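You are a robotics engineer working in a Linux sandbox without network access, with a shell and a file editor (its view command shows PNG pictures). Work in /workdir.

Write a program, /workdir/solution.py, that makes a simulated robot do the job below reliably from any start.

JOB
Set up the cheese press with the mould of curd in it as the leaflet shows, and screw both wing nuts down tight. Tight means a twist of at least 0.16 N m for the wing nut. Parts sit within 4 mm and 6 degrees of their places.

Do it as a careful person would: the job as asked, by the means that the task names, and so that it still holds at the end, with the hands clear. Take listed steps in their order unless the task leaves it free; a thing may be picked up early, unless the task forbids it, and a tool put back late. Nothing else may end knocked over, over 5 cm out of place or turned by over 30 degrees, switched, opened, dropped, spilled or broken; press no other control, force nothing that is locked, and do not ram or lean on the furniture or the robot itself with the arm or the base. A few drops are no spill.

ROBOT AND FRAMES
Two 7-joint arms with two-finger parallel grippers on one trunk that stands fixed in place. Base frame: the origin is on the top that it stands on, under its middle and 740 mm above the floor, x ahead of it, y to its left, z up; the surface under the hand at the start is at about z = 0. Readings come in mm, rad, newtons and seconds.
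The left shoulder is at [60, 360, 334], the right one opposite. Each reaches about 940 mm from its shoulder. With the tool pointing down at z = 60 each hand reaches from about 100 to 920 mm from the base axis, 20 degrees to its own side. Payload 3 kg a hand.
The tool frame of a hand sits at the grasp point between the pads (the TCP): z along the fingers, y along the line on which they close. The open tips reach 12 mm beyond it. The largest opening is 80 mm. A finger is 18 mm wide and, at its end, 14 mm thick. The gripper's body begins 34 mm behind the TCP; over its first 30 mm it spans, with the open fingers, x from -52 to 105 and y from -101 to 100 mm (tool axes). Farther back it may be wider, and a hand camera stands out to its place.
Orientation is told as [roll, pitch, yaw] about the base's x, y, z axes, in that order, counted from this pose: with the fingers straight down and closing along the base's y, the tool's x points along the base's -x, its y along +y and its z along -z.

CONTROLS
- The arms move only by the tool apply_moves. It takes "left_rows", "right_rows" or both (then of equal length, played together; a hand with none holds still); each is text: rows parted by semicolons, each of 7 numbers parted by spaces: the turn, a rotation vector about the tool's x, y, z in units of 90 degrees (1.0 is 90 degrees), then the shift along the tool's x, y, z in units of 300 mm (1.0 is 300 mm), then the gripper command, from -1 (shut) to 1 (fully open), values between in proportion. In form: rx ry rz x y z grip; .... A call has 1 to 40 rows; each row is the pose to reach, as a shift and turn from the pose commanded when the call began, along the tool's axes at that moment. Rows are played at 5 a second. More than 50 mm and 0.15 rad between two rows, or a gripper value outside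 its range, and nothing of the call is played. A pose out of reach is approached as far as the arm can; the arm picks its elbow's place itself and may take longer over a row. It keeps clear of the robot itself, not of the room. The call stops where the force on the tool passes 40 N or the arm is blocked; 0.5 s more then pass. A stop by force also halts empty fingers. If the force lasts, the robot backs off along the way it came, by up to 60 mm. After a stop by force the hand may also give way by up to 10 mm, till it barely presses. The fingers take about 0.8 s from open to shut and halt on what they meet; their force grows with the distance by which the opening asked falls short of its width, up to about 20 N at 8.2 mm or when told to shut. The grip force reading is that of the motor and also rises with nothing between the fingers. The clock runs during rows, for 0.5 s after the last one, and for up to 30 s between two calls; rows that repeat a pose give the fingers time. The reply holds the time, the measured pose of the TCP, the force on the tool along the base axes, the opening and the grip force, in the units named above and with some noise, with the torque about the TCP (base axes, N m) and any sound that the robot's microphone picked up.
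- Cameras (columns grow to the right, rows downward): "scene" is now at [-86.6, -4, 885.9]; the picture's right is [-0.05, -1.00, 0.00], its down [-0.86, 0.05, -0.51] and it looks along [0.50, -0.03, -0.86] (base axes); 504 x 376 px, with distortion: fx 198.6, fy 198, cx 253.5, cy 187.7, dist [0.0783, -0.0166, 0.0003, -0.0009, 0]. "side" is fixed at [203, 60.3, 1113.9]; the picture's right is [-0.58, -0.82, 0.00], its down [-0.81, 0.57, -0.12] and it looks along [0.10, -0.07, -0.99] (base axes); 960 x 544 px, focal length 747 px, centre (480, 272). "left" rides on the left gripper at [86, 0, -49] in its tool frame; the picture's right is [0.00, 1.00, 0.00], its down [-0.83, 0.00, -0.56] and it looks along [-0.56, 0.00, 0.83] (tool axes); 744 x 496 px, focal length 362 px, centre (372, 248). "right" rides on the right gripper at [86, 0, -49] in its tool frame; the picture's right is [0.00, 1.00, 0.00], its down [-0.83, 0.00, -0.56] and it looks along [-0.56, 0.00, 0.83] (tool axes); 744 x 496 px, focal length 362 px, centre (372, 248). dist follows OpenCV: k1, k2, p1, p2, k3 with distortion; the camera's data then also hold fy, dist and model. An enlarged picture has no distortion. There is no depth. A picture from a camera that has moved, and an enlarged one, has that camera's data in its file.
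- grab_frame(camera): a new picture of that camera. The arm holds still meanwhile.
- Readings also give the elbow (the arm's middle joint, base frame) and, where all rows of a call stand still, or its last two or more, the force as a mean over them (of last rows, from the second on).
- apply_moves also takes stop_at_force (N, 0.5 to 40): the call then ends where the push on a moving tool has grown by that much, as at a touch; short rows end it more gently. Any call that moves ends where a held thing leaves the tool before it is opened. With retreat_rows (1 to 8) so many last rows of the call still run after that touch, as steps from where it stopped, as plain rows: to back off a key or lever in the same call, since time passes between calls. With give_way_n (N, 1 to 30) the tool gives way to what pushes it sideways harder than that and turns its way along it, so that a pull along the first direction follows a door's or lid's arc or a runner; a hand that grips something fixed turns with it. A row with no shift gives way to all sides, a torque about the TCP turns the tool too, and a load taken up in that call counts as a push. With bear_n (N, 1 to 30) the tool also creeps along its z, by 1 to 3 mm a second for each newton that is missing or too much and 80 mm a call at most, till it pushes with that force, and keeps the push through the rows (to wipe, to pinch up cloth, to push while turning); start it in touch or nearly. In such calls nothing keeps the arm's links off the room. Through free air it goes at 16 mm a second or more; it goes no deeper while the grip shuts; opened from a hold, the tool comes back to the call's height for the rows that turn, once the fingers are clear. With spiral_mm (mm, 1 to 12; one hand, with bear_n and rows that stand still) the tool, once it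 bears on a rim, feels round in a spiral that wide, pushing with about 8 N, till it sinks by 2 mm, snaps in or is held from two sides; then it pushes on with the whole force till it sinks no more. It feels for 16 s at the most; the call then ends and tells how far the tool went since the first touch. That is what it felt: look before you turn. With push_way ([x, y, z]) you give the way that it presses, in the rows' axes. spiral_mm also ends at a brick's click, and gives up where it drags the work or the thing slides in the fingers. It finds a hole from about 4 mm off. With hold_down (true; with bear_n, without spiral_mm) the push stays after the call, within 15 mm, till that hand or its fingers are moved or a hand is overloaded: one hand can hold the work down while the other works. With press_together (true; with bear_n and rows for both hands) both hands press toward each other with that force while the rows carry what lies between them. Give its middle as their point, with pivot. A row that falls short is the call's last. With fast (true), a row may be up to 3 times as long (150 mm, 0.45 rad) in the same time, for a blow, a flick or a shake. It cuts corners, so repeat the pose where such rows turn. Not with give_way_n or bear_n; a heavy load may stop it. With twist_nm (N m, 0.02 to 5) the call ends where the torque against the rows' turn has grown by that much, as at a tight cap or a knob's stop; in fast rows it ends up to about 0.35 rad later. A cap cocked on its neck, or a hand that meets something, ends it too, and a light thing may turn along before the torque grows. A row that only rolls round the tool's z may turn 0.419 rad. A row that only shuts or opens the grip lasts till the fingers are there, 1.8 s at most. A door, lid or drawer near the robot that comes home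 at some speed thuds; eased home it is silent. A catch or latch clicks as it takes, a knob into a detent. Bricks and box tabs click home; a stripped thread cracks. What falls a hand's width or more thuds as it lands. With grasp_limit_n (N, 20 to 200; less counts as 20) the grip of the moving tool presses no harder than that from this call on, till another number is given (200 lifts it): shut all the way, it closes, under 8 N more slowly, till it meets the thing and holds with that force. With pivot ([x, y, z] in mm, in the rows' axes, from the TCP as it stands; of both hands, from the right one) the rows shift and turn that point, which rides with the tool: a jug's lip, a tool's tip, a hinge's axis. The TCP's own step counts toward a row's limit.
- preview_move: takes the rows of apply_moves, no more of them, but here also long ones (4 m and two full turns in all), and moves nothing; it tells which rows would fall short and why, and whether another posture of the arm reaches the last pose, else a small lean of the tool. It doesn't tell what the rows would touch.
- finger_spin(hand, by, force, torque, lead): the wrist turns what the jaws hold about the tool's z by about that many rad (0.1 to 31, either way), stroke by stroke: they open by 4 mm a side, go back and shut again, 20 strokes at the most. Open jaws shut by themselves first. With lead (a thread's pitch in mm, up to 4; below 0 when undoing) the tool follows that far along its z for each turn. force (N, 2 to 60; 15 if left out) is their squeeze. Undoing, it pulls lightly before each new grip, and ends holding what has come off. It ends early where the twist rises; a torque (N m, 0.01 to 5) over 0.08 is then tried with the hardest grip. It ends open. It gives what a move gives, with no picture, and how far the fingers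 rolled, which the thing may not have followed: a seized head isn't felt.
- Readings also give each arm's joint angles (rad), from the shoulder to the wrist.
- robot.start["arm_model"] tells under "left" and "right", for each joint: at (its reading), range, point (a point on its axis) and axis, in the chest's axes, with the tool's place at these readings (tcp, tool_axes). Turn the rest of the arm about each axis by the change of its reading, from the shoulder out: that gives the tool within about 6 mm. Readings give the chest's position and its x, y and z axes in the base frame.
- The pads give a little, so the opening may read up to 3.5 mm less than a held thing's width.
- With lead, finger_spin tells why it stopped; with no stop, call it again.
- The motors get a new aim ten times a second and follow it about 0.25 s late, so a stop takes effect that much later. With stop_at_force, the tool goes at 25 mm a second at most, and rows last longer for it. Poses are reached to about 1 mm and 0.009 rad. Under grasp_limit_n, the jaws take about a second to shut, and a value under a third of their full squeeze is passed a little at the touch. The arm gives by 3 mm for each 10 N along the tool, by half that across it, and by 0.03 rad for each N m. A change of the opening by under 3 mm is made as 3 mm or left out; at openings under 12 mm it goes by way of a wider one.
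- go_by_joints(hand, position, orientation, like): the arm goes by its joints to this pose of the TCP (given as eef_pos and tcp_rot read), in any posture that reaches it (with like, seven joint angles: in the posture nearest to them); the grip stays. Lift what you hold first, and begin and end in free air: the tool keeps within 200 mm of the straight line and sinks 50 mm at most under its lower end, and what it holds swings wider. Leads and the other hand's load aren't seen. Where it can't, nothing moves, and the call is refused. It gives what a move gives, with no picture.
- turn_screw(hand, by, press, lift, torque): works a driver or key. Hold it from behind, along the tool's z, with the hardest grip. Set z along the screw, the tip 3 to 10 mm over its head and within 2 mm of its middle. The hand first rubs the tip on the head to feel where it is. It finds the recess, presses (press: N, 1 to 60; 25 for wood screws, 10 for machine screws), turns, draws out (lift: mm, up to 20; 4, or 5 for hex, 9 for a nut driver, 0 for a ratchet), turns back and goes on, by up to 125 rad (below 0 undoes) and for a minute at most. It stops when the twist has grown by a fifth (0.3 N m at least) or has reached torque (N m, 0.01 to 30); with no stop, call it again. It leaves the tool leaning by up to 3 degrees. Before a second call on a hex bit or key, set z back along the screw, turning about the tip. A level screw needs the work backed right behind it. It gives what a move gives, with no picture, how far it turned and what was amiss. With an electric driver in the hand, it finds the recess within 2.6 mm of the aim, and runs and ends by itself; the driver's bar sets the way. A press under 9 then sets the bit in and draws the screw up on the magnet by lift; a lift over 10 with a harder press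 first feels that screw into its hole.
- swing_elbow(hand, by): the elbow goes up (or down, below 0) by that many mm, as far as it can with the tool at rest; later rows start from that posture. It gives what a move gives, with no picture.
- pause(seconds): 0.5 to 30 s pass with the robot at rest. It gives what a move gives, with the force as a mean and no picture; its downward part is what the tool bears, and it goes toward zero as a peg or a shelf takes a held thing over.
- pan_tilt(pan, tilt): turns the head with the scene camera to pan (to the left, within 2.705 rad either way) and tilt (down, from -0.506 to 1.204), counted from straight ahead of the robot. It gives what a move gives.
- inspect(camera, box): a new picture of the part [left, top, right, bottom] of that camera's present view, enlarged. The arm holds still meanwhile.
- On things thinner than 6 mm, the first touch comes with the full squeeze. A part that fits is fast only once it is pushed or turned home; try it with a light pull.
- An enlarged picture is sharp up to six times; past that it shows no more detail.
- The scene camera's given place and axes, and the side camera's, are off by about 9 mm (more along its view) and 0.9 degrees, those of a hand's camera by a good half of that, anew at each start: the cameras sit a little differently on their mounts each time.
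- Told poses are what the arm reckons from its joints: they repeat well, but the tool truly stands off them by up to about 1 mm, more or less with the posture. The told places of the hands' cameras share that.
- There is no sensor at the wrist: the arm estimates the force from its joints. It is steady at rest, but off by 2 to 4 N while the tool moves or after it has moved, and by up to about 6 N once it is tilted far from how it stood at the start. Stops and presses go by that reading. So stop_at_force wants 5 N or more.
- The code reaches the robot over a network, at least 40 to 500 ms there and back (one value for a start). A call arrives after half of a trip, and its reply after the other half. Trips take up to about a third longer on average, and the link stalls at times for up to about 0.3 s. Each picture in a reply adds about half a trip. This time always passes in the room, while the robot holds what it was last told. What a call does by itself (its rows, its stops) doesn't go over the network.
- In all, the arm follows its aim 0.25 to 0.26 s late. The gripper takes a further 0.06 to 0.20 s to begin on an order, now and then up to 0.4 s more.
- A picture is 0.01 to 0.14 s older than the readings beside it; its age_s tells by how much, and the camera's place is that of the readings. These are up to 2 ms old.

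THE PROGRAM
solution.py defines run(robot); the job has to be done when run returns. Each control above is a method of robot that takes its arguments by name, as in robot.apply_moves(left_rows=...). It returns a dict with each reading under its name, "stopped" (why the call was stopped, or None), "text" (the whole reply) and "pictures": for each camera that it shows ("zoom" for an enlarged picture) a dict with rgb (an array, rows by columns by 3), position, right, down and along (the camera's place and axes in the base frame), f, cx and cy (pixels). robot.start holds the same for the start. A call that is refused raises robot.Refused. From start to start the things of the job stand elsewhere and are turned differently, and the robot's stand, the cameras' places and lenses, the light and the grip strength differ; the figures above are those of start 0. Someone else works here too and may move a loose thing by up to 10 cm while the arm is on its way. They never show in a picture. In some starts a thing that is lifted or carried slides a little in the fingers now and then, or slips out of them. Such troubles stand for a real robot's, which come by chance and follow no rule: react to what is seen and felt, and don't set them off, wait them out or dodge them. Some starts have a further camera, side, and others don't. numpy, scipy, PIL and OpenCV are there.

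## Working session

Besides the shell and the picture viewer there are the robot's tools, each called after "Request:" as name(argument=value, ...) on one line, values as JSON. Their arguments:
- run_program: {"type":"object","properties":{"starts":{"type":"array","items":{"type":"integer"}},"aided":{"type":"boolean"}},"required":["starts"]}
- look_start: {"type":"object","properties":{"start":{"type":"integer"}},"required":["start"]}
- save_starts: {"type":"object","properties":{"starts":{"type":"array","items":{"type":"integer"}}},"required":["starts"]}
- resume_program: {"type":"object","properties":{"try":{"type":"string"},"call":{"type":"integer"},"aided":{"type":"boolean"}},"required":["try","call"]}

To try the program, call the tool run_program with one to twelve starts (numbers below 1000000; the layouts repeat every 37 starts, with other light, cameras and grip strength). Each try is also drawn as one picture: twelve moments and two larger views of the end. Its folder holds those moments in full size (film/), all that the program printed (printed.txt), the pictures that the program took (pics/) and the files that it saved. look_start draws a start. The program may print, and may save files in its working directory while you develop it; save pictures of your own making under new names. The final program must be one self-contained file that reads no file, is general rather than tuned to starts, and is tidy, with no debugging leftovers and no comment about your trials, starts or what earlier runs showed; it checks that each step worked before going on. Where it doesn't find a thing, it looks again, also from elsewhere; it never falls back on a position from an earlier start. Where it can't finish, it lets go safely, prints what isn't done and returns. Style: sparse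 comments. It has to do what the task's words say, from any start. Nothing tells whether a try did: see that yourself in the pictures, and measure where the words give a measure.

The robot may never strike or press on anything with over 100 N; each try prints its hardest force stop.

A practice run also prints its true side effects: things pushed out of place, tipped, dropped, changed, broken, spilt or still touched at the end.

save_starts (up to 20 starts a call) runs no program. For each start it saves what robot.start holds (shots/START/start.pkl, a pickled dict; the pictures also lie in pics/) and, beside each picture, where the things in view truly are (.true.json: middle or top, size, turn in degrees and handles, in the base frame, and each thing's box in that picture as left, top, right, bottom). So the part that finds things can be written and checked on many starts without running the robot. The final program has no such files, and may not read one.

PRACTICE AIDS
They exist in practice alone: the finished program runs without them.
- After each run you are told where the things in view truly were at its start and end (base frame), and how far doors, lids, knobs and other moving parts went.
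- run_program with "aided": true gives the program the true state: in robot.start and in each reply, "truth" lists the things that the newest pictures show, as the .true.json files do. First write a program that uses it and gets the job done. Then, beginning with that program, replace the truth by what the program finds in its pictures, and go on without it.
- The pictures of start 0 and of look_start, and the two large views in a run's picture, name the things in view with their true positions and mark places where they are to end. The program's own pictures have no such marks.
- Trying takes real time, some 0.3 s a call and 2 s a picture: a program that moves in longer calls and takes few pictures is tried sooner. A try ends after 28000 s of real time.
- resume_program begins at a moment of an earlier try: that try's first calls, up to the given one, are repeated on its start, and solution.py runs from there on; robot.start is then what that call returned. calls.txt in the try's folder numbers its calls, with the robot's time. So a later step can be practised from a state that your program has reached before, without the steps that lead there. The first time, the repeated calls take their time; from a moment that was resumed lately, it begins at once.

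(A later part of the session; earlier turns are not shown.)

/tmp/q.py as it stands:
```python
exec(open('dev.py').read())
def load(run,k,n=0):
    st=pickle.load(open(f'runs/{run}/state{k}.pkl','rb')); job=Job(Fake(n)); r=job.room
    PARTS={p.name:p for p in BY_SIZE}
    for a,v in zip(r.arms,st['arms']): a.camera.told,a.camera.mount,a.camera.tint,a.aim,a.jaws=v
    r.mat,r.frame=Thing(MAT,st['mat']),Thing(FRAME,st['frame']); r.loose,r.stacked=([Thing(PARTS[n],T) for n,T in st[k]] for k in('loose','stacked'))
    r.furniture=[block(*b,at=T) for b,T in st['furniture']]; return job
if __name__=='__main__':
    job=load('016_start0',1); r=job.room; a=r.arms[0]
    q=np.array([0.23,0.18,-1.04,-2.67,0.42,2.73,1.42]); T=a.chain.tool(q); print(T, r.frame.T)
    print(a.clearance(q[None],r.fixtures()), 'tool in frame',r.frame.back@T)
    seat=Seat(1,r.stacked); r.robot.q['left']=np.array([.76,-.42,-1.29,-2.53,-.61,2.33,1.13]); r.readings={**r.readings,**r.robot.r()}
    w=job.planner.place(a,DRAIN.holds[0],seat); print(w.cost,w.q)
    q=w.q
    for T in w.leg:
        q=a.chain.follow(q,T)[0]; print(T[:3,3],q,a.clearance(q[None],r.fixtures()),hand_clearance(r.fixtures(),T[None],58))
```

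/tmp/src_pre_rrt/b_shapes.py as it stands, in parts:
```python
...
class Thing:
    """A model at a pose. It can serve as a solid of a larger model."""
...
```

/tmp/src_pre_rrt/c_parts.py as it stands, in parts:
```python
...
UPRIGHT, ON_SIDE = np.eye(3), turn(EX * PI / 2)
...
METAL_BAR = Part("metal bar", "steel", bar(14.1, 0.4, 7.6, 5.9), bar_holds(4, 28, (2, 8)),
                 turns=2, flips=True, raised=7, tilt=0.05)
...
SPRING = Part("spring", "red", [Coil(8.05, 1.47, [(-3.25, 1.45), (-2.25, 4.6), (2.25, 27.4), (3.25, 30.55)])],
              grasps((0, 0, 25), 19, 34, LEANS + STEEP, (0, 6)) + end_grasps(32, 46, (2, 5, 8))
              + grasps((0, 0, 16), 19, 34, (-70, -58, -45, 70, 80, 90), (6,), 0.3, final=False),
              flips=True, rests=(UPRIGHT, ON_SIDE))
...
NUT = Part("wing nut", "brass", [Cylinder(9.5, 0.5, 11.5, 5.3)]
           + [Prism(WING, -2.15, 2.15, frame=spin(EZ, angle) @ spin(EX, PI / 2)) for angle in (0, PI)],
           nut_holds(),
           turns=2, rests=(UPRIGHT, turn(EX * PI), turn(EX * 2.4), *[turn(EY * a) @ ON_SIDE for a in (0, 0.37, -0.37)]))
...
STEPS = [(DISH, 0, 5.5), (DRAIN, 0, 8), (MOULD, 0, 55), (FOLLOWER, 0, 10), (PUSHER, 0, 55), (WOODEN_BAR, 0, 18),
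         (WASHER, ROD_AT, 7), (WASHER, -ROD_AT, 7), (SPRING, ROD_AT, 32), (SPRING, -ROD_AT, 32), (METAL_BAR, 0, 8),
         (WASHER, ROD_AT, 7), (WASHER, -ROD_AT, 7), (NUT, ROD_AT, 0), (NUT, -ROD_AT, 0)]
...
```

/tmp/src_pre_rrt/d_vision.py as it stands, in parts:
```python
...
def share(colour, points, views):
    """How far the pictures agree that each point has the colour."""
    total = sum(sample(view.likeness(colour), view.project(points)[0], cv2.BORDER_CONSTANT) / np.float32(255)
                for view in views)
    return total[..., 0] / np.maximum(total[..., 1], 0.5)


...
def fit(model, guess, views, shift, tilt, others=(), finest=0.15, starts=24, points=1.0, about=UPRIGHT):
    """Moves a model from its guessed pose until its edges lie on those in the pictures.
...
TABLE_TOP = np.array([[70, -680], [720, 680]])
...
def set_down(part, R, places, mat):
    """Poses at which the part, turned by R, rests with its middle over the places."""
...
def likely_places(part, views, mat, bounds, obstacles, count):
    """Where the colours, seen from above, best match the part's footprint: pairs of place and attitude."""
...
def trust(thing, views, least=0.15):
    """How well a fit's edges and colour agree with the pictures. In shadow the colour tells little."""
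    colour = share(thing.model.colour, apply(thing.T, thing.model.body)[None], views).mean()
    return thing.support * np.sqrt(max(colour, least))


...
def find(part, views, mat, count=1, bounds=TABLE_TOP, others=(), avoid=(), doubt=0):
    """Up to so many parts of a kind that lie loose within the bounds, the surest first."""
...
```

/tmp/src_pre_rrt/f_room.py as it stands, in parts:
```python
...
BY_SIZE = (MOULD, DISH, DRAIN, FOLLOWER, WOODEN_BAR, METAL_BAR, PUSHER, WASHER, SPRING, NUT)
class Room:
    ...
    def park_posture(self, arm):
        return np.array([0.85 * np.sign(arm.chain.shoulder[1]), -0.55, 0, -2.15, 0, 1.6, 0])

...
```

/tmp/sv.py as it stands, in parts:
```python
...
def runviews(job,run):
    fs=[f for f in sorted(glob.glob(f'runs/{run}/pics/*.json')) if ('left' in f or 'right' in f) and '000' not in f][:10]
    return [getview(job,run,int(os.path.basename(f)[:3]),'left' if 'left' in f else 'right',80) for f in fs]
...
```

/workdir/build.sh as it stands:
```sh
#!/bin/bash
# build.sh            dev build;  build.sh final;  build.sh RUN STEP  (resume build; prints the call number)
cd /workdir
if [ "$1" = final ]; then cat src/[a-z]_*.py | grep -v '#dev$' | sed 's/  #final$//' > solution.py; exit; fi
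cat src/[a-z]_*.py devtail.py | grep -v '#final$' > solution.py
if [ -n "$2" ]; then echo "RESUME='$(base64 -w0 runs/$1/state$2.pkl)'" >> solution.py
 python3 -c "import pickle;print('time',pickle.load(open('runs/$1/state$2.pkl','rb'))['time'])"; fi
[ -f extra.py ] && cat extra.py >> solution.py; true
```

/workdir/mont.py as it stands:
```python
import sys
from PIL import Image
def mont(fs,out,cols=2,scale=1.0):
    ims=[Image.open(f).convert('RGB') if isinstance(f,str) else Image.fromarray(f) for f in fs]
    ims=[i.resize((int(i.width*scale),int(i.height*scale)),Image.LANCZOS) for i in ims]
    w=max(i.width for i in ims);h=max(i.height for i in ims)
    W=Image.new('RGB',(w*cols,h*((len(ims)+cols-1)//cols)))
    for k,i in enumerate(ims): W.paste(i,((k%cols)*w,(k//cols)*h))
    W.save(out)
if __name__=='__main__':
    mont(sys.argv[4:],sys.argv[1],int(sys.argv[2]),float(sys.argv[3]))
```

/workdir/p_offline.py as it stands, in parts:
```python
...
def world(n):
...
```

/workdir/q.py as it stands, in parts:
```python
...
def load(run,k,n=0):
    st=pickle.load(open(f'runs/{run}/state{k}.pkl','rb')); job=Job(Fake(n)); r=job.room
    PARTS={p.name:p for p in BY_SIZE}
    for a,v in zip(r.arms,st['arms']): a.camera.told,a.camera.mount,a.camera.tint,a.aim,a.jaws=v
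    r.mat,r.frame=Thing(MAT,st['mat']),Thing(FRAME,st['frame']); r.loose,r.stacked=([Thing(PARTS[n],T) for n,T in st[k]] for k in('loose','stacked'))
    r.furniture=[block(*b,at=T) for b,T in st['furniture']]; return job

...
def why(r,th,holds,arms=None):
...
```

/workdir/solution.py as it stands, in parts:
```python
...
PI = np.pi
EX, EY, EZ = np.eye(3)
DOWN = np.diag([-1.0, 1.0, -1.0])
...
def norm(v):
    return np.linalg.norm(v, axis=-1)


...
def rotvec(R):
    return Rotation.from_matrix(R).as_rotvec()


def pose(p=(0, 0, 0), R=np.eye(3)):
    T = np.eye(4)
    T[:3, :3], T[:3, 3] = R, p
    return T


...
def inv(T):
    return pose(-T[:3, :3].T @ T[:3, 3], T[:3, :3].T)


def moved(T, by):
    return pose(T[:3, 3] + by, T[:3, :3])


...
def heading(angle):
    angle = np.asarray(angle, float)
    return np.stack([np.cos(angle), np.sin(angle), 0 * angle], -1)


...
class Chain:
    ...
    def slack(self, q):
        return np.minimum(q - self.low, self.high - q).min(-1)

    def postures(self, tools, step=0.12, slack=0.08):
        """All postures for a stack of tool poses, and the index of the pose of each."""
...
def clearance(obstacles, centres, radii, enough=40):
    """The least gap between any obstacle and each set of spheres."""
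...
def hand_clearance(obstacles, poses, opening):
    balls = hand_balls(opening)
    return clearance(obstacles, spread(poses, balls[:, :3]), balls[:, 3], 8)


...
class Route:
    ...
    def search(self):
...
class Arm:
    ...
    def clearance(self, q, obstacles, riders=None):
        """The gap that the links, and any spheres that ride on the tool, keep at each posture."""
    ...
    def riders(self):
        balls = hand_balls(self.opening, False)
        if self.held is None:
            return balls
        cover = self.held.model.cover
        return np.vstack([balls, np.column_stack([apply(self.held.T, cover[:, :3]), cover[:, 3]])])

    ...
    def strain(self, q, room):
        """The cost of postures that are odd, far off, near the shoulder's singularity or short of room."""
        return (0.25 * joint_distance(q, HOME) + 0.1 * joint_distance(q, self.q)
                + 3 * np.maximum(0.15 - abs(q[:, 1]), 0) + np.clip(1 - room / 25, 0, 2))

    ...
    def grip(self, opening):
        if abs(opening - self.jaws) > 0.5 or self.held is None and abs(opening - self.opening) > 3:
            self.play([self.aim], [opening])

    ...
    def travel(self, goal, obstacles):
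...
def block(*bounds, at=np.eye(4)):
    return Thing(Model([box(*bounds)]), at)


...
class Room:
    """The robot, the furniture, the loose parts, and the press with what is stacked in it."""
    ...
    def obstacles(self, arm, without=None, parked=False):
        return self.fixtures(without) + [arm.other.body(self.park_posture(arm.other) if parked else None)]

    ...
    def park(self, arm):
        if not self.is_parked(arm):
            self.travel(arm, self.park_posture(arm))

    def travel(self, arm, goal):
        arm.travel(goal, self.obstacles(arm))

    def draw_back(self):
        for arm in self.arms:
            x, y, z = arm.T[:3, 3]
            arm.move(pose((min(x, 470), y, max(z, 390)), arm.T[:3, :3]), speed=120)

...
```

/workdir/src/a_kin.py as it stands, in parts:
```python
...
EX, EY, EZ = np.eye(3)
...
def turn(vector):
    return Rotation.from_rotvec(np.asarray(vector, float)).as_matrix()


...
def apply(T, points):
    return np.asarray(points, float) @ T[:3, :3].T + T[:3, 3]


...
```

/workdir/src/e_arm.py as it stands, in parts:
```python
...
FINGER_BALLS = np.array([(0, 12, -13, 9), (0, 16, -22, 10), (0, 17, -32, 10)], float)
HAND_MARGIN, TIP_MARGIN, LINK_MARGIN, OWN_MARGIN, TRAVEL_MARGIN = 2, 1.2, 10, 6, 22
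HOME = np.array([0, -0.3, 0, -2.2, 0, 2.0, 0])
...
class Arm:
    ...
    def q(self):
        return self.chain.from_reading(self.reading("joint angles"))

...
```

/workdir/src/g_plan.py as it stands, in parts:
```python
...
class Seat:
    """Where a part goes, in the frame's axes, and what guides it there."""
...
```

```bash
cd /workdir && sed -i 's/OWN_MARGIN, TRAVEL_MARGIN = 2, 1.2, 10, 6, 22/OWN_MARGIN, TRAVEL_MARGIN = 2, 1.2, 10, 0, 22/' src/e_arm.py && cat > /tmp/a2.py <<'EOF'
__name__='x'
exec(open('/workdir/p_offline.py').read()); exec(open('/workdir/q.py').read().split('from mont import mont')[1])
for n in (26,):
    r=world(n)
    for k in range(8): r.stacked.append(Thing(STEPS[k][0],Seat(k,r.stacked).T))
    r.loose=[t for t in r.loose if t.model in(SPRING,NUT,METAL_BAR)]
    th=min((t for t in r.loose if t.model is SPRING),key=lambda t:t.middle[0]); print(n,th.middle,r.frame.middle,r.mat.middle)
    why(r,th,SPRING.holds,r.arms[:1])
job=load('040_start78',9,4); r=job.room
for a in r.arms: r.robot.q[a.side]=r.park_posture(a)
r.readings={**r.readings,**r.robot.r()}
r.loose=[t for t in r.loose if t.model is not SPRING]; th=Thing(SPRING,set_down(SPRING,turn(EZ*np.radians(54+90))@ON_SIDE,np.array([[197,481,0.]]),r.mat)[0]); r.loose.append(th); print(r.mat.middle,th.middle)
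why(r,th,SPRING.holds,r.arms[:1])
EOF
OMP_NUM_THREADS=1 python3 /tmp/a2.py | cut -c1-170; grep "listed" runs/040_start78/log.txt | cut -c1-300; python3 lsstarts.py "pressure spring" | head -40 | cut -c1-150
```

```text
26 [143. 428.  16.] [262. -29. 135.] [324. -29.   6.]
p58 w19 at[ 8.  0. 30.] n24 hand -3.2  ['blk1']
p66 w19 at[ 8.  0. 29.] n24 hand -3.6  ['blk1', 'blk3']
[916] listed [('metal bar', [372.0, -125.0, 26.0]), ('washer', [305.0, -317.0, 23.0]), ('washer', [252.0, -317.0, 23.0]), ('spring', [197.0, 480.0, 10.0]), ('wing nut', [414.0, 430.0, 24.0]), ('wing nut', [492.0, 456.0, 21.0])]
== 0 ['scene', 'right', 'left', 'side'] [654.8, 174.1, 359.6] [476.7, -205.8, 300.1] [-0.1, -0.1, 334.0] [-0.054, 1.042] [-86.6  -4.  885.9] 198.6 361
== 1 ['scene', 'right', 'left', 'side'] [535.8, 212.7, 267.5] [543.0, -229.4, 298.1] [-0.0, -0.1, 334.1] None [ 1.560e+02 -3.000e-01  1.084e+03] 413.2
== 2 ['scene', 'right', 'left', 'side'] [521.8, 150.2, 343.0] [496.3, -268.0, 368.5] [-0.2, -0.1, 334.1] None [  50.3  -41.5 1085.4] 467.6 361.7 (496,
== 3 ['scene', 'right', 'left', 'side'] [527.0, 74.3, 357.7] [549.9, -391.5, 300.2] [0.2, -0.0, 334.1] [0.003, 1.08] [-8.960e+01  3.000e-01  8.831e+02
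== 4 ['scene', 'right', 'left', 'side'] [567.1, 235.6, 354.5] [520.5, -205.9, 277.7] [0.1, 0.2, 333.9] None [ -10.5 -128.7 1061.5] 458.9 361.7 (496, 7
== 5 ['scene', 'right', 'left', 'side'] [593.9, 147.9, 277.9] [483.0, -295.9, 316.1] [-0.0, -0.1, 334.1] None [8.8100e+01 1.0000e+00 1.1422e+03] 498.0
== 6 ['scene', 'right', 'left', 'side'] [532.3, 426.4, 282.8] [553.5, -85.3, 332.6] [0.0, -0.2, 334.0] None [ 403.4  542.5 1450. ] 433.0 361.7 (496, 7
== 7 ['scene', 'right', 'left', 'side'] [491.8, 162.9, 322.6] [506.6, -317.1, 364.1] [0.1, 0.1, 334.0] None [ -16.  -108.4 1115.5] 498.0 361.7 (496, 7
== 8 ['scene', 'right', 'left', 'side'] [584.4, 60.2, 344.5] [452.8, -263.1, 330.7] [0.0, -0.1, 334.0] None [  97.5   21.3 1075.7] 498.0 361.7 (496, 7
== 9 ['scene', 'right', 'left', 'side'] [550.2, 102.0, 273.4] [473.6, -345.0, 271.2] [-0.0, -0.2, 334.0] None [  -5.5   31.7 1066.1] 461.6 361.7 (496,
== 10 ['scene', 'right', 'left', 'side'] [656.1, 24.0, 275.2] [456.4, -398.7, 341.5] [-0.0, -0.0, 334.1] None [  22.  -754.9  693.6] 417.4 361.7 (496,
== 11 ['scene', 'right', 'left', 'side'] [611.0, -28.6, 272.3] [399.6, -556.2, 327.5] [-0.2, -0.0, 334.0] None [ 508.  -145.  1138.6] 434.1 361.7 (496
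== 12 ['scene', 'right', 'left', 'side'] [484.8, -12.6, 332.6] [465.5, -498.0, 329.8] [0.1, 0.0, 333.9] None [  83.7 -194.2 1115.9] 479.4 361.7 (496, 
== 13 ['scene', 'right', 'left', 'side'] [637.6, 3.6, 285.4] [694.5, -359.5, 284.8] [-0.1, 0.2, 333.9] None [ 149.8    0.  1111.8] 406.7 361.7 (496, 7
== 14 ['scene', 'right', 'left', 'side'] [621.8, 260.8, 302.1] [556.2, -216.8, 373.2] [0.0, -0.0, 333.9] None [ 232.7    5.8 1118.5] 415.6 361.7 (496,
== 15 ['scene', 'right', 'left', 'side'] [542.8, 135.7, 270.4] [598.1, -318.4, 342.2] [0.0, -0.2, 334.1] None [ -38.7 -105.3 1094.5] 478.3 361.7 (496,
== 16 ['scene', 'right', 'left', 'side'] [555.9, 238.6, 345.4] [503.8, -247.7, 359.4] [-0.1, -0.1, 334.2] None [ 110.6  -70.1 1129.4] 498.0 361.7 (496
== 17 ['scene', 'right', 'left', 'side'] [492.5, 365.3, 345.8] [651.1, -162.9, 320.4] [-0.2, -0.1, 333.9] None [ 315.5  405.5 1459.9] 428.6 361.7 (496
== 18 ['scene', 'right', 'left', 'side'] [484.7, 179.8, 336.2] [474.9, -228.5, 316.1] [0.1, -0.1, 334.0] None [ 560.  -469.4  975.3] 373.5 361.7 (496,
== 19 ['scene', 'right', 'left', 'side'] [561.3, 73.2, 297.3] [451.1, -384.2, 308.6] [-0.0, -0.0, 334.1] [-0.059, 1.075] [-89.2  -4.2 883.6] 229.6 361
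== 20 ['scene', 'right', 'left', 'side'] [638.4, 166.7, 281.9] [585.1, -229.7, 316.7] [0.0, -0.1, 334.1] None [  41.3  -87.4 1037.5] 463.1 361.7 (496,
== 21 ['scene', 'right', 'left', 'side'] [623.3, 159.9, 332.1] [508.3, -400.7, 364.2] [-0.0, 0.0, 334.0] None [  43.1 -154.  1053.2] 420.8 361.7 (496,
== 22 ['scene', 'right', 'left', 'side'] [541.3, 390.7, 338.3] [565.7, -147.0, 297.0] [0.1, 0.2, 333.9] None [ 547.5 -736.3  386.1] 425.6 361.7 (496, 
== 23 ['scene', 'right', 'left', 'side'] [614.9, 9.2, 362.0] [479.9, -477.9, 273.9] [-0.1, -0.0, 334.0] None [  50.2  -47.3 1086.6] 472.6 361.7 (496, 
== 24 ['scene', 'right', 'left', 'side'] [572.7, 62.0, 342.5] [480.0, -309.4, 336.9] [-0.0, -0.1, 334.0] None [   4.3  -79.2 1101.4] 498.0 361.7 (496,
== 25 ['scene', 'right', 'left', 'side'] [661.7, 151.5, 353.1] [538.6, -292.3, 343.5] [0.0, 0.0, 333.9] None [   8.6  -39.6 1060.4] 415.6 361.7 (496, 
== 26 ['scene', 'right', 'left', 'side'] [481.1, 63.4, 362.0] [694.9, -360.5, 241.5] [0.2, -0.1, 334.0] None [ 721.8  -38.1 1072. ] 432.7 361.7 (496, 
== 27 ['scene', 'right', 'left', 'side'] [519.2, 426.2, 285.2] [513.5, -155.6, 311.3] [-0.0, -0.0, 333.9] None [ -39.   -54.3 1077.5] 412.2 361.7 (496
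== 28 ['scene', 'right', 'left', 'side'] [491.3, 307.0, 335.8] [628.4, -97.7, 314.7] [0.1, 0.1, 333.9] None [ 10.5 700.7 878. ] 456.4 361.7 (496, 744,
== 29 ['scene', 'right', 'left', 'side'] [528.6, 179.2, 281.3] [503.0, -246.1, 277.2] [-0.0, 0.2, 333.8] [-0.01, 1.079] [-8.950e+01 -8.000e-01  8.832e
== 30 ['scene', 'right', 'left', 'side'] [620.2, 102.4, 355.9] [694.4, -359.7, 240.6] [-0.1, 0.2, 333.9] None [  11.8  -39.5 1050. ] 446.1 361.7 (496,
== 31 ['scene', 'right', 'left', 'side'] [471.1, 341.6, 301.4] [504.1, -105.0, 266.0] [-0.1, 0.0, 333.9] None [-14.3 734.  803.6] 379.6 361.7 (496, 74
== 32 ['scene', 'right', 'left', 'side'] [558.2, -45.1, 358.1] [444.1, -442.0, 310.3] [-0.0, 0.1, 333.9] None [  37.   -18.4 1120.2] 446.9 361.7 (496,
== 33 ['scene', 'right', 'left', 'side'] [552.9, 71.8, 311.7] [600.5, -326.2, 280.9] [0.0, -0.0, 334.0] None [ 148.6  -80.9 1116.6] 455.7 361.7 (496, 
== 34 ['scene', 'right', 'left', 'side'] [590.7, 90.9, 274.2] [452.6, -329.2, 329.4] [0.1, 0.0, 333.9] None [ -35.8 -716.7  794. ] 458.0 361.7 (496, 7
== 35 ['scene', 'right', 'left', 'side'] [577.3, 183.1, 285.2] [590.0, -225.3, 308.7] [-0.0, 0.1, 333.8] None [ -19.8  -31.9 1074.7] 498.0 361.7 (496,
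== 36 ['scene', 'right', 'left', 'side'] [620.1, -104.0, 264.3] [447.9, -506.5, 373.7] [0.1, -0.0, 334.1] None [ 526.6 -149.9 1099. ] 406.1 361.7 (496
pressure spring
   0 [194, 180, 16] [20, 19, 32] -24 0 [0.0, 32.0]
   0 [336, 449, 28] [20, 19, 32] -32 0 [12.0, 44.0]Traceback (most recent call last):
  File "/tmp/a2.py", line 9, in <module>
    job=load('040_start78',9,4); r=job.room
        ^^^^
NameError: name 'load' is not defined. Did you mean: 'loadv'?
Exception ignored on flushing sys.stdout:
BrokenPipeError: [Errno 32] Broken pipe
```

```bash
cd /workdir && ls shots/26/pics; python3 - <<'EOF'
import json,glob
from PIL import Image
for n in (26,):
  for cam in ('side','scene'):
    f=glob.glob(f'shots/{n}/pics/*{cam}.true.json')[0]
    for t in json.load(open(f))['things']:
        if 'spring' in t['name']: print(cam,t.get('centre'),t.get('box') or [v for k,v in t.items() if 'box' in k or 'pic' in k])
im=Image.open(glob.glob('shots/26/pics/*side.png')[0]); print(im.size); im.save('/tmp/v1.png')
EOF
```

```text
000_left.json
000_left.png
000_left.true.json
000_right.json
000_right.png
000_right.true.json
000_scene.json
000_scene.png
000_scene.true.json
000_side.json
000_side.png
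000_side.true.json
side [143.0, 428.0, 16.0] [260, 220, 268, 232]
side [281.0, 372.0, 28.0] [313, 199, 323, 212]
scene [143.0, 428.0, 16.0] [377, 146, 386, 157]
scene [281.0, 372.0, 28.0] [372, 189, 382, 200]
(960, 544)
```

View /tmp/v1.png

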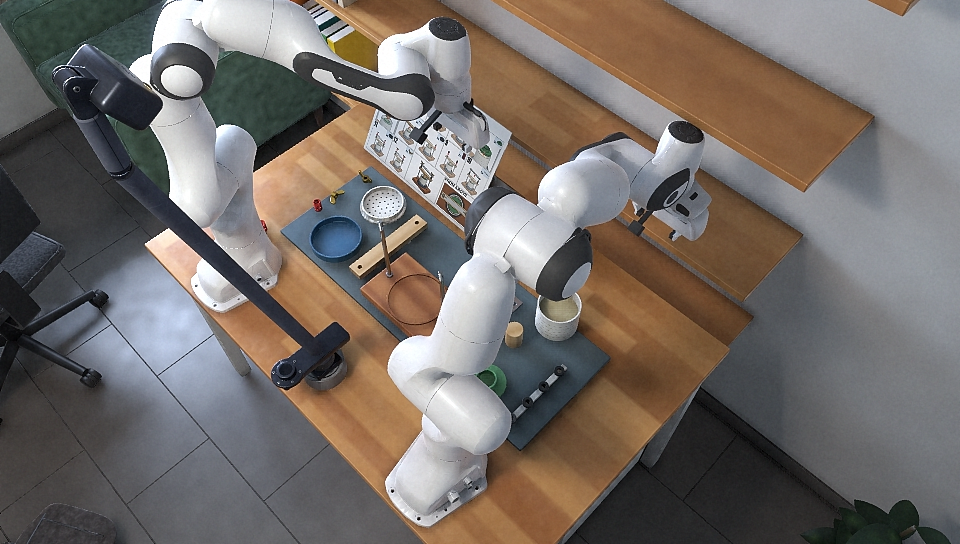

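```bash
cd /workdir && cat > /tmp/exp_foot.py <<'EOF'

import re
def run(robot):
    room=Room(robot); room.draw_back(); arm=room.arms[0]
    room.furniture=[block(190,900,-900,330,-50,275),block(240,900,-900,900,0,50),block(470,900,-900,900,0,400),block(650,900,-900,900,0,1100),block(-400,1000,-1200,1200,-50,35)]
    room.park(arm.other); c=np.array([60,360,0.])
    for az in (0.68,1.2):
      u=heading(az)
      for pitch,z in ((45,75),(58,80),(70,95),(90,110),(-50,100)):
        for op in (34,) if pitch!=58 else (34,70):
          R=turn(EZ*(az+(PI if pitch<0 else 0)))@turn(EY*np.radians(pitch))@DOWN
          T=pose(c+u*165+EZ*z,R); q,_=arm.chain.postures(T,.05,.11)
          if not len(q): print(az,pitch,'noik'); continue
          g=arm.clearance(q,room.obstacles(arm),arm.riders()); q=q[g>3]
          if not len(q): print(az,pitch,'blocked',g.max()); continue
          q=q[np.argmin(arm.strain(q,25)-2*np.minimum(arm.chain.slack(q),.4))]
          try: arm.grip(op); room.travel(arm,q)
          except Setback as e: print(az,pitch,e); continue
          for dz in (0,30-z):
            steps=[moved(arm.T,EZ*dz/2),moved(arm.T,EZ*dz)]+[moved(arm.T,EZ*dz-u*2.5*i) for i in range(1,39)]; rows=[]
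            for S in steps:
                D=inv(arm.T)@S; rows.append(' '.join(f'{v:.5f}' for v in [*rotvec(D[:3,:3])/(PI/2),*D[:3,3]/300,op/40-1]))
            t=robot.preview_move(left_rows=';'.join(rows))['text']; m=re.search(r'\(row (\d+): ([^;]*); short by ([\d.]+) mm',t)
            if not m: print(az,pitch,op,z+dz,'free'); continue
            S=steps[int(m.group(1))-1]; rad=norm((S[:3,3]-c)[:2])+float(m.group(3))
            print(az,pitch,op,'z',z+dz,'radial',round(rad),m.group(2)[-22:],'mine',hand_clearance(room.stand,moved(S,u*float(m.group(3)))[None],op).round(1))
EOF
./build.sh; cat /tmp/exp_foot.py >> solution.py; python3 -c "import ast;ast.parse(open('solution.py').read())"
```

```text
(no output)
```

Request:
run_program(starts=[26])

```text
start 26: the program ran to its end; ended at 60 s after 59 calls; force stops 0; side effects: none; picture: runs/042_start26/film.png
truly, at the start (base frame, mm): cheese press frame middle [262.0, -29.0, 135.0], turned -90.0 degrees; whey dish middle [248.0, 256.0, 24.0], turned -90.0 degrees; drain plate middle [405.0, 256.0, 23.0], turned -90.0 degrees; mould of curd middle [460.0, -297.0, 55.0], turned -157.0 degrees; round follower middle [230.0, -289.0, 26.0], turned -90.0 degrees; pusher block middle [354.0, -259.0, 40.0], turned 12.0 degrees; wooden press bar middle [323.0, 139.0, 31.0], turned 0.0 degrees; metal top bar middle [325.0, -197.0, 26.0], turned 0.0 degrees; thick washer middle [206.0, -390.0, 24.0], turned -90.0 degrees; thick washer middle [312.0, -389.0, 24.0], turned -90.0 degrees; pressure spring middle [143.0, 428.0, 16.0], turned -88.0 degrees; thick washer middle [259.0, -389.0, 24.0], turned -90.0 degrees; thick washer middle [365.0, -389.0, 24.0], turned -90.0 degrees; pressure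 spring middle [281.0, 372.0, 28.0], turned 149.0 degrees; wing nut middle [337.0, 366.0, 22.0], turned 15.0 degrees; wing nut middle [432.0, 359.0, 24.0], turned -90.0 degrees
truly, at the end (base frame, mm): cheese press frame middle [262.0, -29.0, 135.0], turned -90.0 degrees; whey dish middle [248.0, 256.0, 24.0], turned -90.0 degrees; drain plate middle [405.0, 256.0, 23.0], turned -90.0 degrees; mould of curd middle [460.0, -297.0, 55.0], turned -157.0 degrees; round follower middle [230.0, -289.0, 26.0], turned -90.0 degrees; pusher block middle [354.0, -259.0, 40.0], turned 12.0 degrees; wooden press bar middle [323.0, 139.0, 31.0], turned 0.0 degrees; metal top bar middle [325.0, -197.0, 26.0], turned 0.0 degrees; thick washer middle [206.0, -390.0, 24.0], turned -90.0 degrees; thick washer middle [312.0, -389.0, 24.0], turned -90.0 degrees; pressure spring middle [143.0, 428.0, 16.0], turned -88.0 degrees; thick washer middle [259.0, -389.0, 24.0], turned -90.0 degrees; thick washer middle [365.0, -389.0, 24.0], turned -90.0 degrees; pressure spring middle [281.0, 372.0, 28.0], turned 149.0 degrees; wing nut middle [337.0, 366.0, 22.0], turned 15.0 degrees; wing nut middle [432.0, 359.0, 24.0], turned -90.0 degrees
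0.68 45 34 z 75 radial 119  meet the robot's body mine [-17.9]
0.68 45 34 z 30 radial 130  meet the robot's body mine [-6.9]
0.68 58 34 z 80 radial 111  meet the robot's body mine [-4.5]
0.68 58 34 z 30 radial 109  meet the robot's body mine [-6.9]
0.68 58 70 z 80 radial 108  meet the robot's body mine [-5.1]
0.68 58 70 z 30 radial 105  meet the robot's body mine [-7.7]
0.68 70 34 z 95 radial 111  meet the robot's body mine [1.1]
0.68 70 34 z 30 radial 111  meet the robot's body mine [-4.3]
0.68 90 blocked 1.9895196601282805e-13
0.68 -50 blocked -4.947893738261627
1.2 45 34 z 75 radial 119  meet the robot's body mine [-17.9]
1.2 45 34 z 30 radial 125  meet the robot's body mine [-11.4]
1.2 58 34 z 80 radial 107  meet the robot's body mine [-5.9]
1.2 58 34 z 30 radial 105  meet the robot's body mine [-10.7]
1.2 58 70 z 80 radial 104  meet the robot's body mine [-9.6]
1.2 58 70 z 30 radial 101  meet the robot's body mine [-12.2]
1.2 70 34 z 95 radial 108  meet the robot's body mine [-2.9]
1.2 70 34 z 30 radial 108  meet the robot's body mine [-7.5]
solution.py:2333: UserWarning: Gimbal lock detected. Setting third angle to zero since it is not possible to uniquely determine all angles.
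  try: arm.grip(op); room.travel(arm,q)
1.2 90 34 z 110 radial 105  meet the robot's body mine [-3.7]
1.2 90 34 z 30 radial 105  meet the robot's body mine [-8.2]
1.2 -50 34 z 100 radial 109  meet the robot's body mine [-2.6]
1.2 -50 34 z 30 radial 105  meet the robot's body mine [-10.8]
```

```bash
cd /workdir && python3 - <<'EOF'
import json,glob
for n in range(37):
    seen=set()
    for f in sorted(glob.glob(f'shots/{n}/pics/*.true.json')):
        for t in json.load(open(f))['things']:
            k=t['name']+str(t.get('centre'))
            if k in seen: continue
            seen.add(k)
            if 'frame' in t['name'] and (t.get('tilt',0)>0 or t['centre'][2]!=135): print(n,{k:v for k,v in t.items() if k not in('box','name')})
            if t.get('tilt',0)>0 and any(w in t['name'] for w in('dish','drain','mould','bar','washer')): print(n,t['name'],t['centre'],t['tilt'])
EOF
```

```text
4 {'centre': [304.0, 72.0, 133.0], 'size': [240.0, 150.0, 245.0], 'yaw': 178.0, 'tilt': 1, 'foot_top_z': [8.0, 258.0]}
6 whey dish [194.0, 556.0, 20.0] 7
10 whey dish [184.0, 231.0, 19.0] 7
10 mould of curd [553.0, -343.0, 52.0] 12
11 {'centre': [313.0, -188.0, 133.0], 'size': [240.0, 150.0, 245.0], 'yaw': 0.0, 'tilt': 1, 'foot_top_z': [9.0, 257.0]}
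11 whey dish [169.0, 205.0, 18.0] 6
13 whey dish [166.0, 192.0, 18.0] 6
17 whey dish [167.0, 527.0, 19.0] 7
19 {'centre': [303.0, -19.0, 133.0], 'size': [240.0, 150.0, 245.0], 'yaw': 9.0, 'tilt': 1, 'foot_top_z': [8.0, 258.0]}
21 mould of curd [553.0, -129.0, 52.0] 12
22 whey dish [185.0, 555.0, 19.0] 7
28 mould of curd [561.0, -267.0, 50.0] 10
31 whey dish [202.0, 479.0, 22.0] 9
31 mould of curd [550.0, -158.0, 51.0] 12
33 whey dish [211.0, 395.0, 22.0] 9
33 mould of curd [549.0, -273.0, 52.0] 13
36 whey dish [205.0, 210.0, 21.0] 8
```

```bash
cd /workdir && python3 - <<'EOF'
import pickle,glob,numpy as np
np.set_printoptions(suppress=True,precision=2)
for f in sorted(glob.glob('runs/0[34][0-9]_*/state0.pkl'))[-14:]:
    st=pickle.load(open(f,'rb')); print(f[5:-11],np.degrees(st['frame'][:2,2]),st['frame'][:3,3],np.degrees(st['mat'][:2,2]),st['mat'][:3,3])
EOF
```

```text
038_start2 [ 0.08 -0.19] [312.64  67.8   11.77] [-0.  0.] [379.58  40.62  -0.03]
038_start3 [ 0.17 -0.15] [267.09  -9.69  12.11] [-0.  0.] [329.06 -10.07  -0.02]
038_start4 [-0.77 -0.1 ] [304.99  72.21  10.28] [-0.  0.] [372.46  43.11  -0.04]
038_start5 [ 0.02 -0.11] [306.91   1.43  11.75] [-0.  0.] [379.97  40.47   0.03]
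038_start6 [ 0.09 -0.02] [317.57 139.74  11.22] [-0.  0.] [379.48 139.91  -0.02]
039_start1 [ 0.04 -0.04] [318.07  53.53  11.53] [-0.  0.] [380.11  40.72  -0.03]
039_start3 [ 0.07 -0.15] [267.18  -9.77  11.98] [-0.  0.] [329.15 -10.01   0.01]
039_start5 [-0.16 -0.05] [307.04   1.17  11.24] [-0.  0.] [380.09  40.29   0.02]
039_start6 [ 0.06 -0.08] [317.69 140.21  12.13] [-0.  0.] [379.51 140.37   0.01]
040_start75 [ 0.07 -0.13] [317.14  53.49  11.8 ] [-0.  0.] [379.06  40.55  -0.01]
040_start77 [ 0.07 -0.06] [267.76  -9.93  12.41] [-0.  0.] [329.52 -10.13   0.  ]
040_start78 [-0.78 -0.15] [304.99  71.81  10.58] [-0.  0.] [372.47  42.91  -0.01]
040_start8 [ 0.06 -0.14] [265.16  -7.73  12.46] [-0.  0.] [327.03  -7.88  -0.01]
040_start80 [ 0.12 -0.09] [317.74 139.98  11.93] [-0.  0.] [379.57 139.84  -0.03]
```

```bash
cd /workdir && cat /tmp/sv.py | head -50; cat devvis.py | head -50
```

```text
# survey detection on a run's pictures:  sv.py RUN [parts]
exec(open('/workdir/q.py').read())
def truth(n):
    out=[]
    for f in sorted(glob.glob(f'shots/{n%37}/pics/*.true.json')):
        for t in json.load(open(f))['things']:
            if t['name'] in KIND and not any(o['name']==t['name'] and o['centre']==t['centre'] for o in out): out.append(t)
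    return out
def runviews(job,run):
    fs=[f for f in sorted(glob.glob(f'runs/{run}/pics/*.json')) if ('left' in f or 'right' in f) and '000' not in f][:10]
    return [getview(job,run,int(os.path.basename(f)[:3]),'left' if 'left' in f else 'right',80) for f in fs]
if __name__=='__main__':
  for run in sys.argv[1:]:
    n=int(run.split('start')[1]); job=load(run,0,n%37); r=job.room; V=runviews(job,run); tr=truth(n); old=list(r.loose); line=run
    r.loose=[t for t in r.loose if len(t.model.rests)==1]
    for p,k in ((PUSHER,1),(SPRING,2),(NUT,2)):
        t0=time.time(); f=r.find(p,V,k); r.loose+=f; line+=f' | {p.name[:4]} {time.time()-t0:.0f}s'
        for g in f:
            T=[t for t in tr if KIND[t['name']] is p]
            if not T: continue
            t=min(T,key=lambda t:norm(g.middle-t['centre'])); o=min((x for x in old if x.model is p),key=lambda x:norm(x.middle-g.middle))
            line+=f"  {trust(g,V):.2f} e{norm(g.middle-t['centre']):.1f}({norm(o.middle-t['centre']):.1f}) t{np.degrees(np.arccos(np.clip(g.T[2,2],-1,1))):.0f}/{t['tilt']:.0f}"
    print(line,flush=True)
import json,glob,os,pickle,sys
from PIL import Image
from mont import mont
np.set_printoptions(suppress=True,linewidth=170,precision=3)
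def loadv(f,fix=np.eye(4)):
    c=json.load(open(f[:-4]+'.json')); c['rgb']=np.array(Image.open(f).convert('RGB')); return View(c,camera_pose(c),Camera(fix))
def draw(view,items,k=1,others=(),crop=0,sp=None):
    im=cv2.resize(view.rgb,None,fx=k,fy=k,interpolation=cv2.INTER_CUBIC); allp=[]
    for t in items:
        uv,n,J=edge_points(t.model,t.T,view,[o for o in others if o is not t],sp or (0.35*t.model.reach**.62+.3)/1.5); allp.append(uv)
        for p in uv: cv2.circle(im,tuple((((p+.5)*k-.5)*16).astype(int)),12,(255,0,255),-1,cv2.LINE_AA,4)
    if crop:
        c=view.project(items[0].middle)[0]*k; im=cv2.getRectSubPix(im,(crop,crop),tuple(map(float,np.rint(c)+.5)))
    return im
KIND={'cheese press frame':FRAME,'whey dish':DISH,'drain plate':DRAIN,'mould of curd':MOULD,'round follower':FOLLOWER,'pusher block':PUSHER,'wooden press bar':WOODEN_BAR,'metal top bar':METAL_BAR,'thick washer':WASHER,'pressure spring':SPRING,'wing nut':NUT}
def true_mat(truth):
    w=[t for t in truth if 'wooden' in t['name']][0]['centre']; m=[t for t in truth if 'metal' in t['name']][0]['centre']
    a=np.arctan2(-(w[0]-m[0]),w[1]-m[1]); return pose(((w[0]+m[0])/2,(w[1]+m[1])/2,0),turn(EZ*a))
def true_thing(t,mat=None):
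    m=KIND[t['name']]; R=turn(EZ*np.radians(t['yaw'])); tl=np.radians(t['tilt'])
    if m in(PUSHER,SPRING) and t['tilt']>60: R=R@turn(EY*PI/2)
    elif m is NUT and t['tilt']>60: R=R@ON_SIDE
    elif t['tilt']>3 and mat is not None:
        R=turn(mat[:3,1]*tl*np.sign(t['centre'][0]-mat[0,3]))@R
    return Thing(m,pose(np.array(t['centre'])-R@m.middle,R))
def survey(n,cal=True):
    d=pickle.load(open(f'/workdir/surveys/{n}.pkl','rb')); cams={s:Camera([v[3] for v in d['views'] if v[0]==s][0]) for s in('left','right')}
    if cal and os.path.exists(f'/workdir/surveys/{n}.npy'):
        for c,m in zip(cams.values(),np.load(f'/workdir/surveys/{n}.npy')): c.mount=m
    return d,list(cams.values()),[View(v[1],v[2],cams[v[0]],[Thing(fingers(80),v[2])]) for v in d['views']]
SURVEYS=sorted(int(os.path.basename(f)[:-4]) for f in glob.glob('/workdir/surveys/*.pkl'))
```

```bash
cd /workdir && cat > /tmp/m1.py <<'EOF'
__name__='x'
exec(open('/tmp/sv.py').read())
import resource
rss=lambda: resource.getrusage(resource.RUSAGE_SELF).ru_maxrss//1000
run='040_start75'; job=load(run,0,1); r=job.room; V=runviews(job,run); print(rss()); r.loose=[]
for p in BY_SIZE:
    t0=time.time(); f=r.find(p,V,[s[0] for s in STEPS].count(p)+(2 if p is METAL_BAR else 0)); print(p.name,rss(),round(time.time()-t0,1),[(g.middle.round().tolist(),round(trust(g,V,0),2),round(g.support,2),g.count) for g in f]); r.loose+=f if p is not METAL_BAR else []
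print([list(v.cache) for v in V][0])
print([(p.round(),np.round(R[:2,0],2)) for p,R in likely_places(METAL_BAR,V,r.mat,TABLE_TOP,r.stand,6)])
bar=Thing(METAL_BAR,pose((380,-128,22)))
for v in V: g=fit(METAL_BAR,bar.T,[v],3,.02); print(g.count,round(g.support,2),share('steel',apply(bar.T,METAL_BAR.body)[None],[v]).mean().round(2),end=' | ')
mont([V[0].rgb,V[5].rgb,V[6].rgb,V[7].rgb],'/tmp/v1.png',2,0.7) if 0 else None
Image.fromarray(np.vstack([np.hstack([V[5].rgb,V[6].rgb]),np.hstack([V[7].rgb,V[4].rgb])])).resize((1116,744)).save('/tmp/v1.png')
EOF
OMP_NUM_THREADS=1 python3 /tmp/m1.py
```

```text
192
mould 224 0.4 [([471.0, -225.0, 54.0], np.float64(0.58), np.float64(0.66), 976)]
whey dish 234 0.2 [([304.0, 326.0, 24.0], np.float64(0.62), np.float64(0.67), 1272)]
drain plate 238 0.3 [([461.0, 325.0, 23.0], np.float64(0.55), np.float64(0.65), 1508)]
follower 252 0.3 [([186.0, -173.0, 20.0], np.float64(0.6), np.float64(0.64), 1266)]
wooden bar 257 0.7 [([379.0, 208.0, 31.0], np.float64(0.68), np.float64(0.7), 829)]
metal bar 279 0.7 [([379.0, -127.0, 24.0], np.float64(0.37), np.float64(0.57), 820), ([227.0, 675.0, -2.0], np.float64(0.27), np.float64(0.36), 364), ([78.0, -593.0, 5.0], np.float64(0.25), np.float64(0.35), 358)]
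pusher 335 1.0 [([312.0, -232.0, 39.0], np.float64(0.6), np.float64(0.65), 454)]
washer 335 0.6 [([313.0, -320.0, 23.0], np.float64(0.56), np.float64(0.59), 508), ([419.0, -320.0, 22.0], np.float64(0.52), np.float64(0.57), 431), ([365.0, -320.0, 22.0], np.float64(0.51), np.float64(0.57), 486), ([259.0, -320.0, 23.0], np.float64(0.46), np.float64(0.53), 519)]
spring 345 4.1 [([324.0, 431.0, 28.0], np.float64(0.35), np.float64(0.38), 1611), ([197.0, 440.0, 9.0], np.float64(0.22), np.float64(0.26), 1469)]
wing nut 990 5.9 [([489.0, 427.0, 24.0], np.float64(0.42), np.float64(0.46), 501), ([400.0, 459.0, 21.0], np.float64(0.37), np.float64(0.4), 434)]
[0, ('curd or white', np.float64(-0.14389324188232422), np.float64(0.06618261337280273), np.float64(4.49804162979126)), ('blue', np.float64(-0.14389324188232422), np.float64(0.06618261337280273), np.float64(4.49804162979126)), ('white', np.float64(-0.14389324188232422), np.float64(0.06618261337280273), np.float64(4.49804162979126)), ('green', np.float64(-0.14389324188232422), np.float64(0.06618261337280273), np.float64(4.49804162979126)), ('pale wood', np.float64(-0.14389324188232422), np.float64(0.06618261337280273), np.float64(4.49804162979126)), ('steel', np.float64(-0.14389324188232422), np.float64(0.06618261337280273), np.float64(4.49804162979126)), ('black', np.float64(-0.14389324188232422), np.float64(0.06618261337280273), np.float64(4.49804162979126)), ('red', np.float64(-0.14389324188232422), np.float64(0.06618261337280273), np.float64(4.49804162979126)), ('brass', np.float64(-0.14389324188232422), np.float64(0.06618261337280273), np.float64(4.49804162979126))]
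[(array([220., 678.,  11.]), array([1., 0.])), (array([156., 678.,  11.]), array([-1.  ,  0.06])), (array([ 652., -666.,   11.]), array([0.41, 0.91])), (array([ 380., -130.,   23.]), array([1.  , 0.06])), (array([  76., -602.,   11.]), array([1., 0.])), (array([284., 678.,  11.]), array([1., 0.]))]
150 0.61 0.67 | 0 0.0 0.0 | 36 0.79 0.1 | 0 0.0 0.0 | 0 0.0 0.0 | 150 0.71 0.54 | 147 0.8 0.52 | 107 0.62 0.37 | 144 0.6 0.23 | 147 0.65 0.26 | 
```

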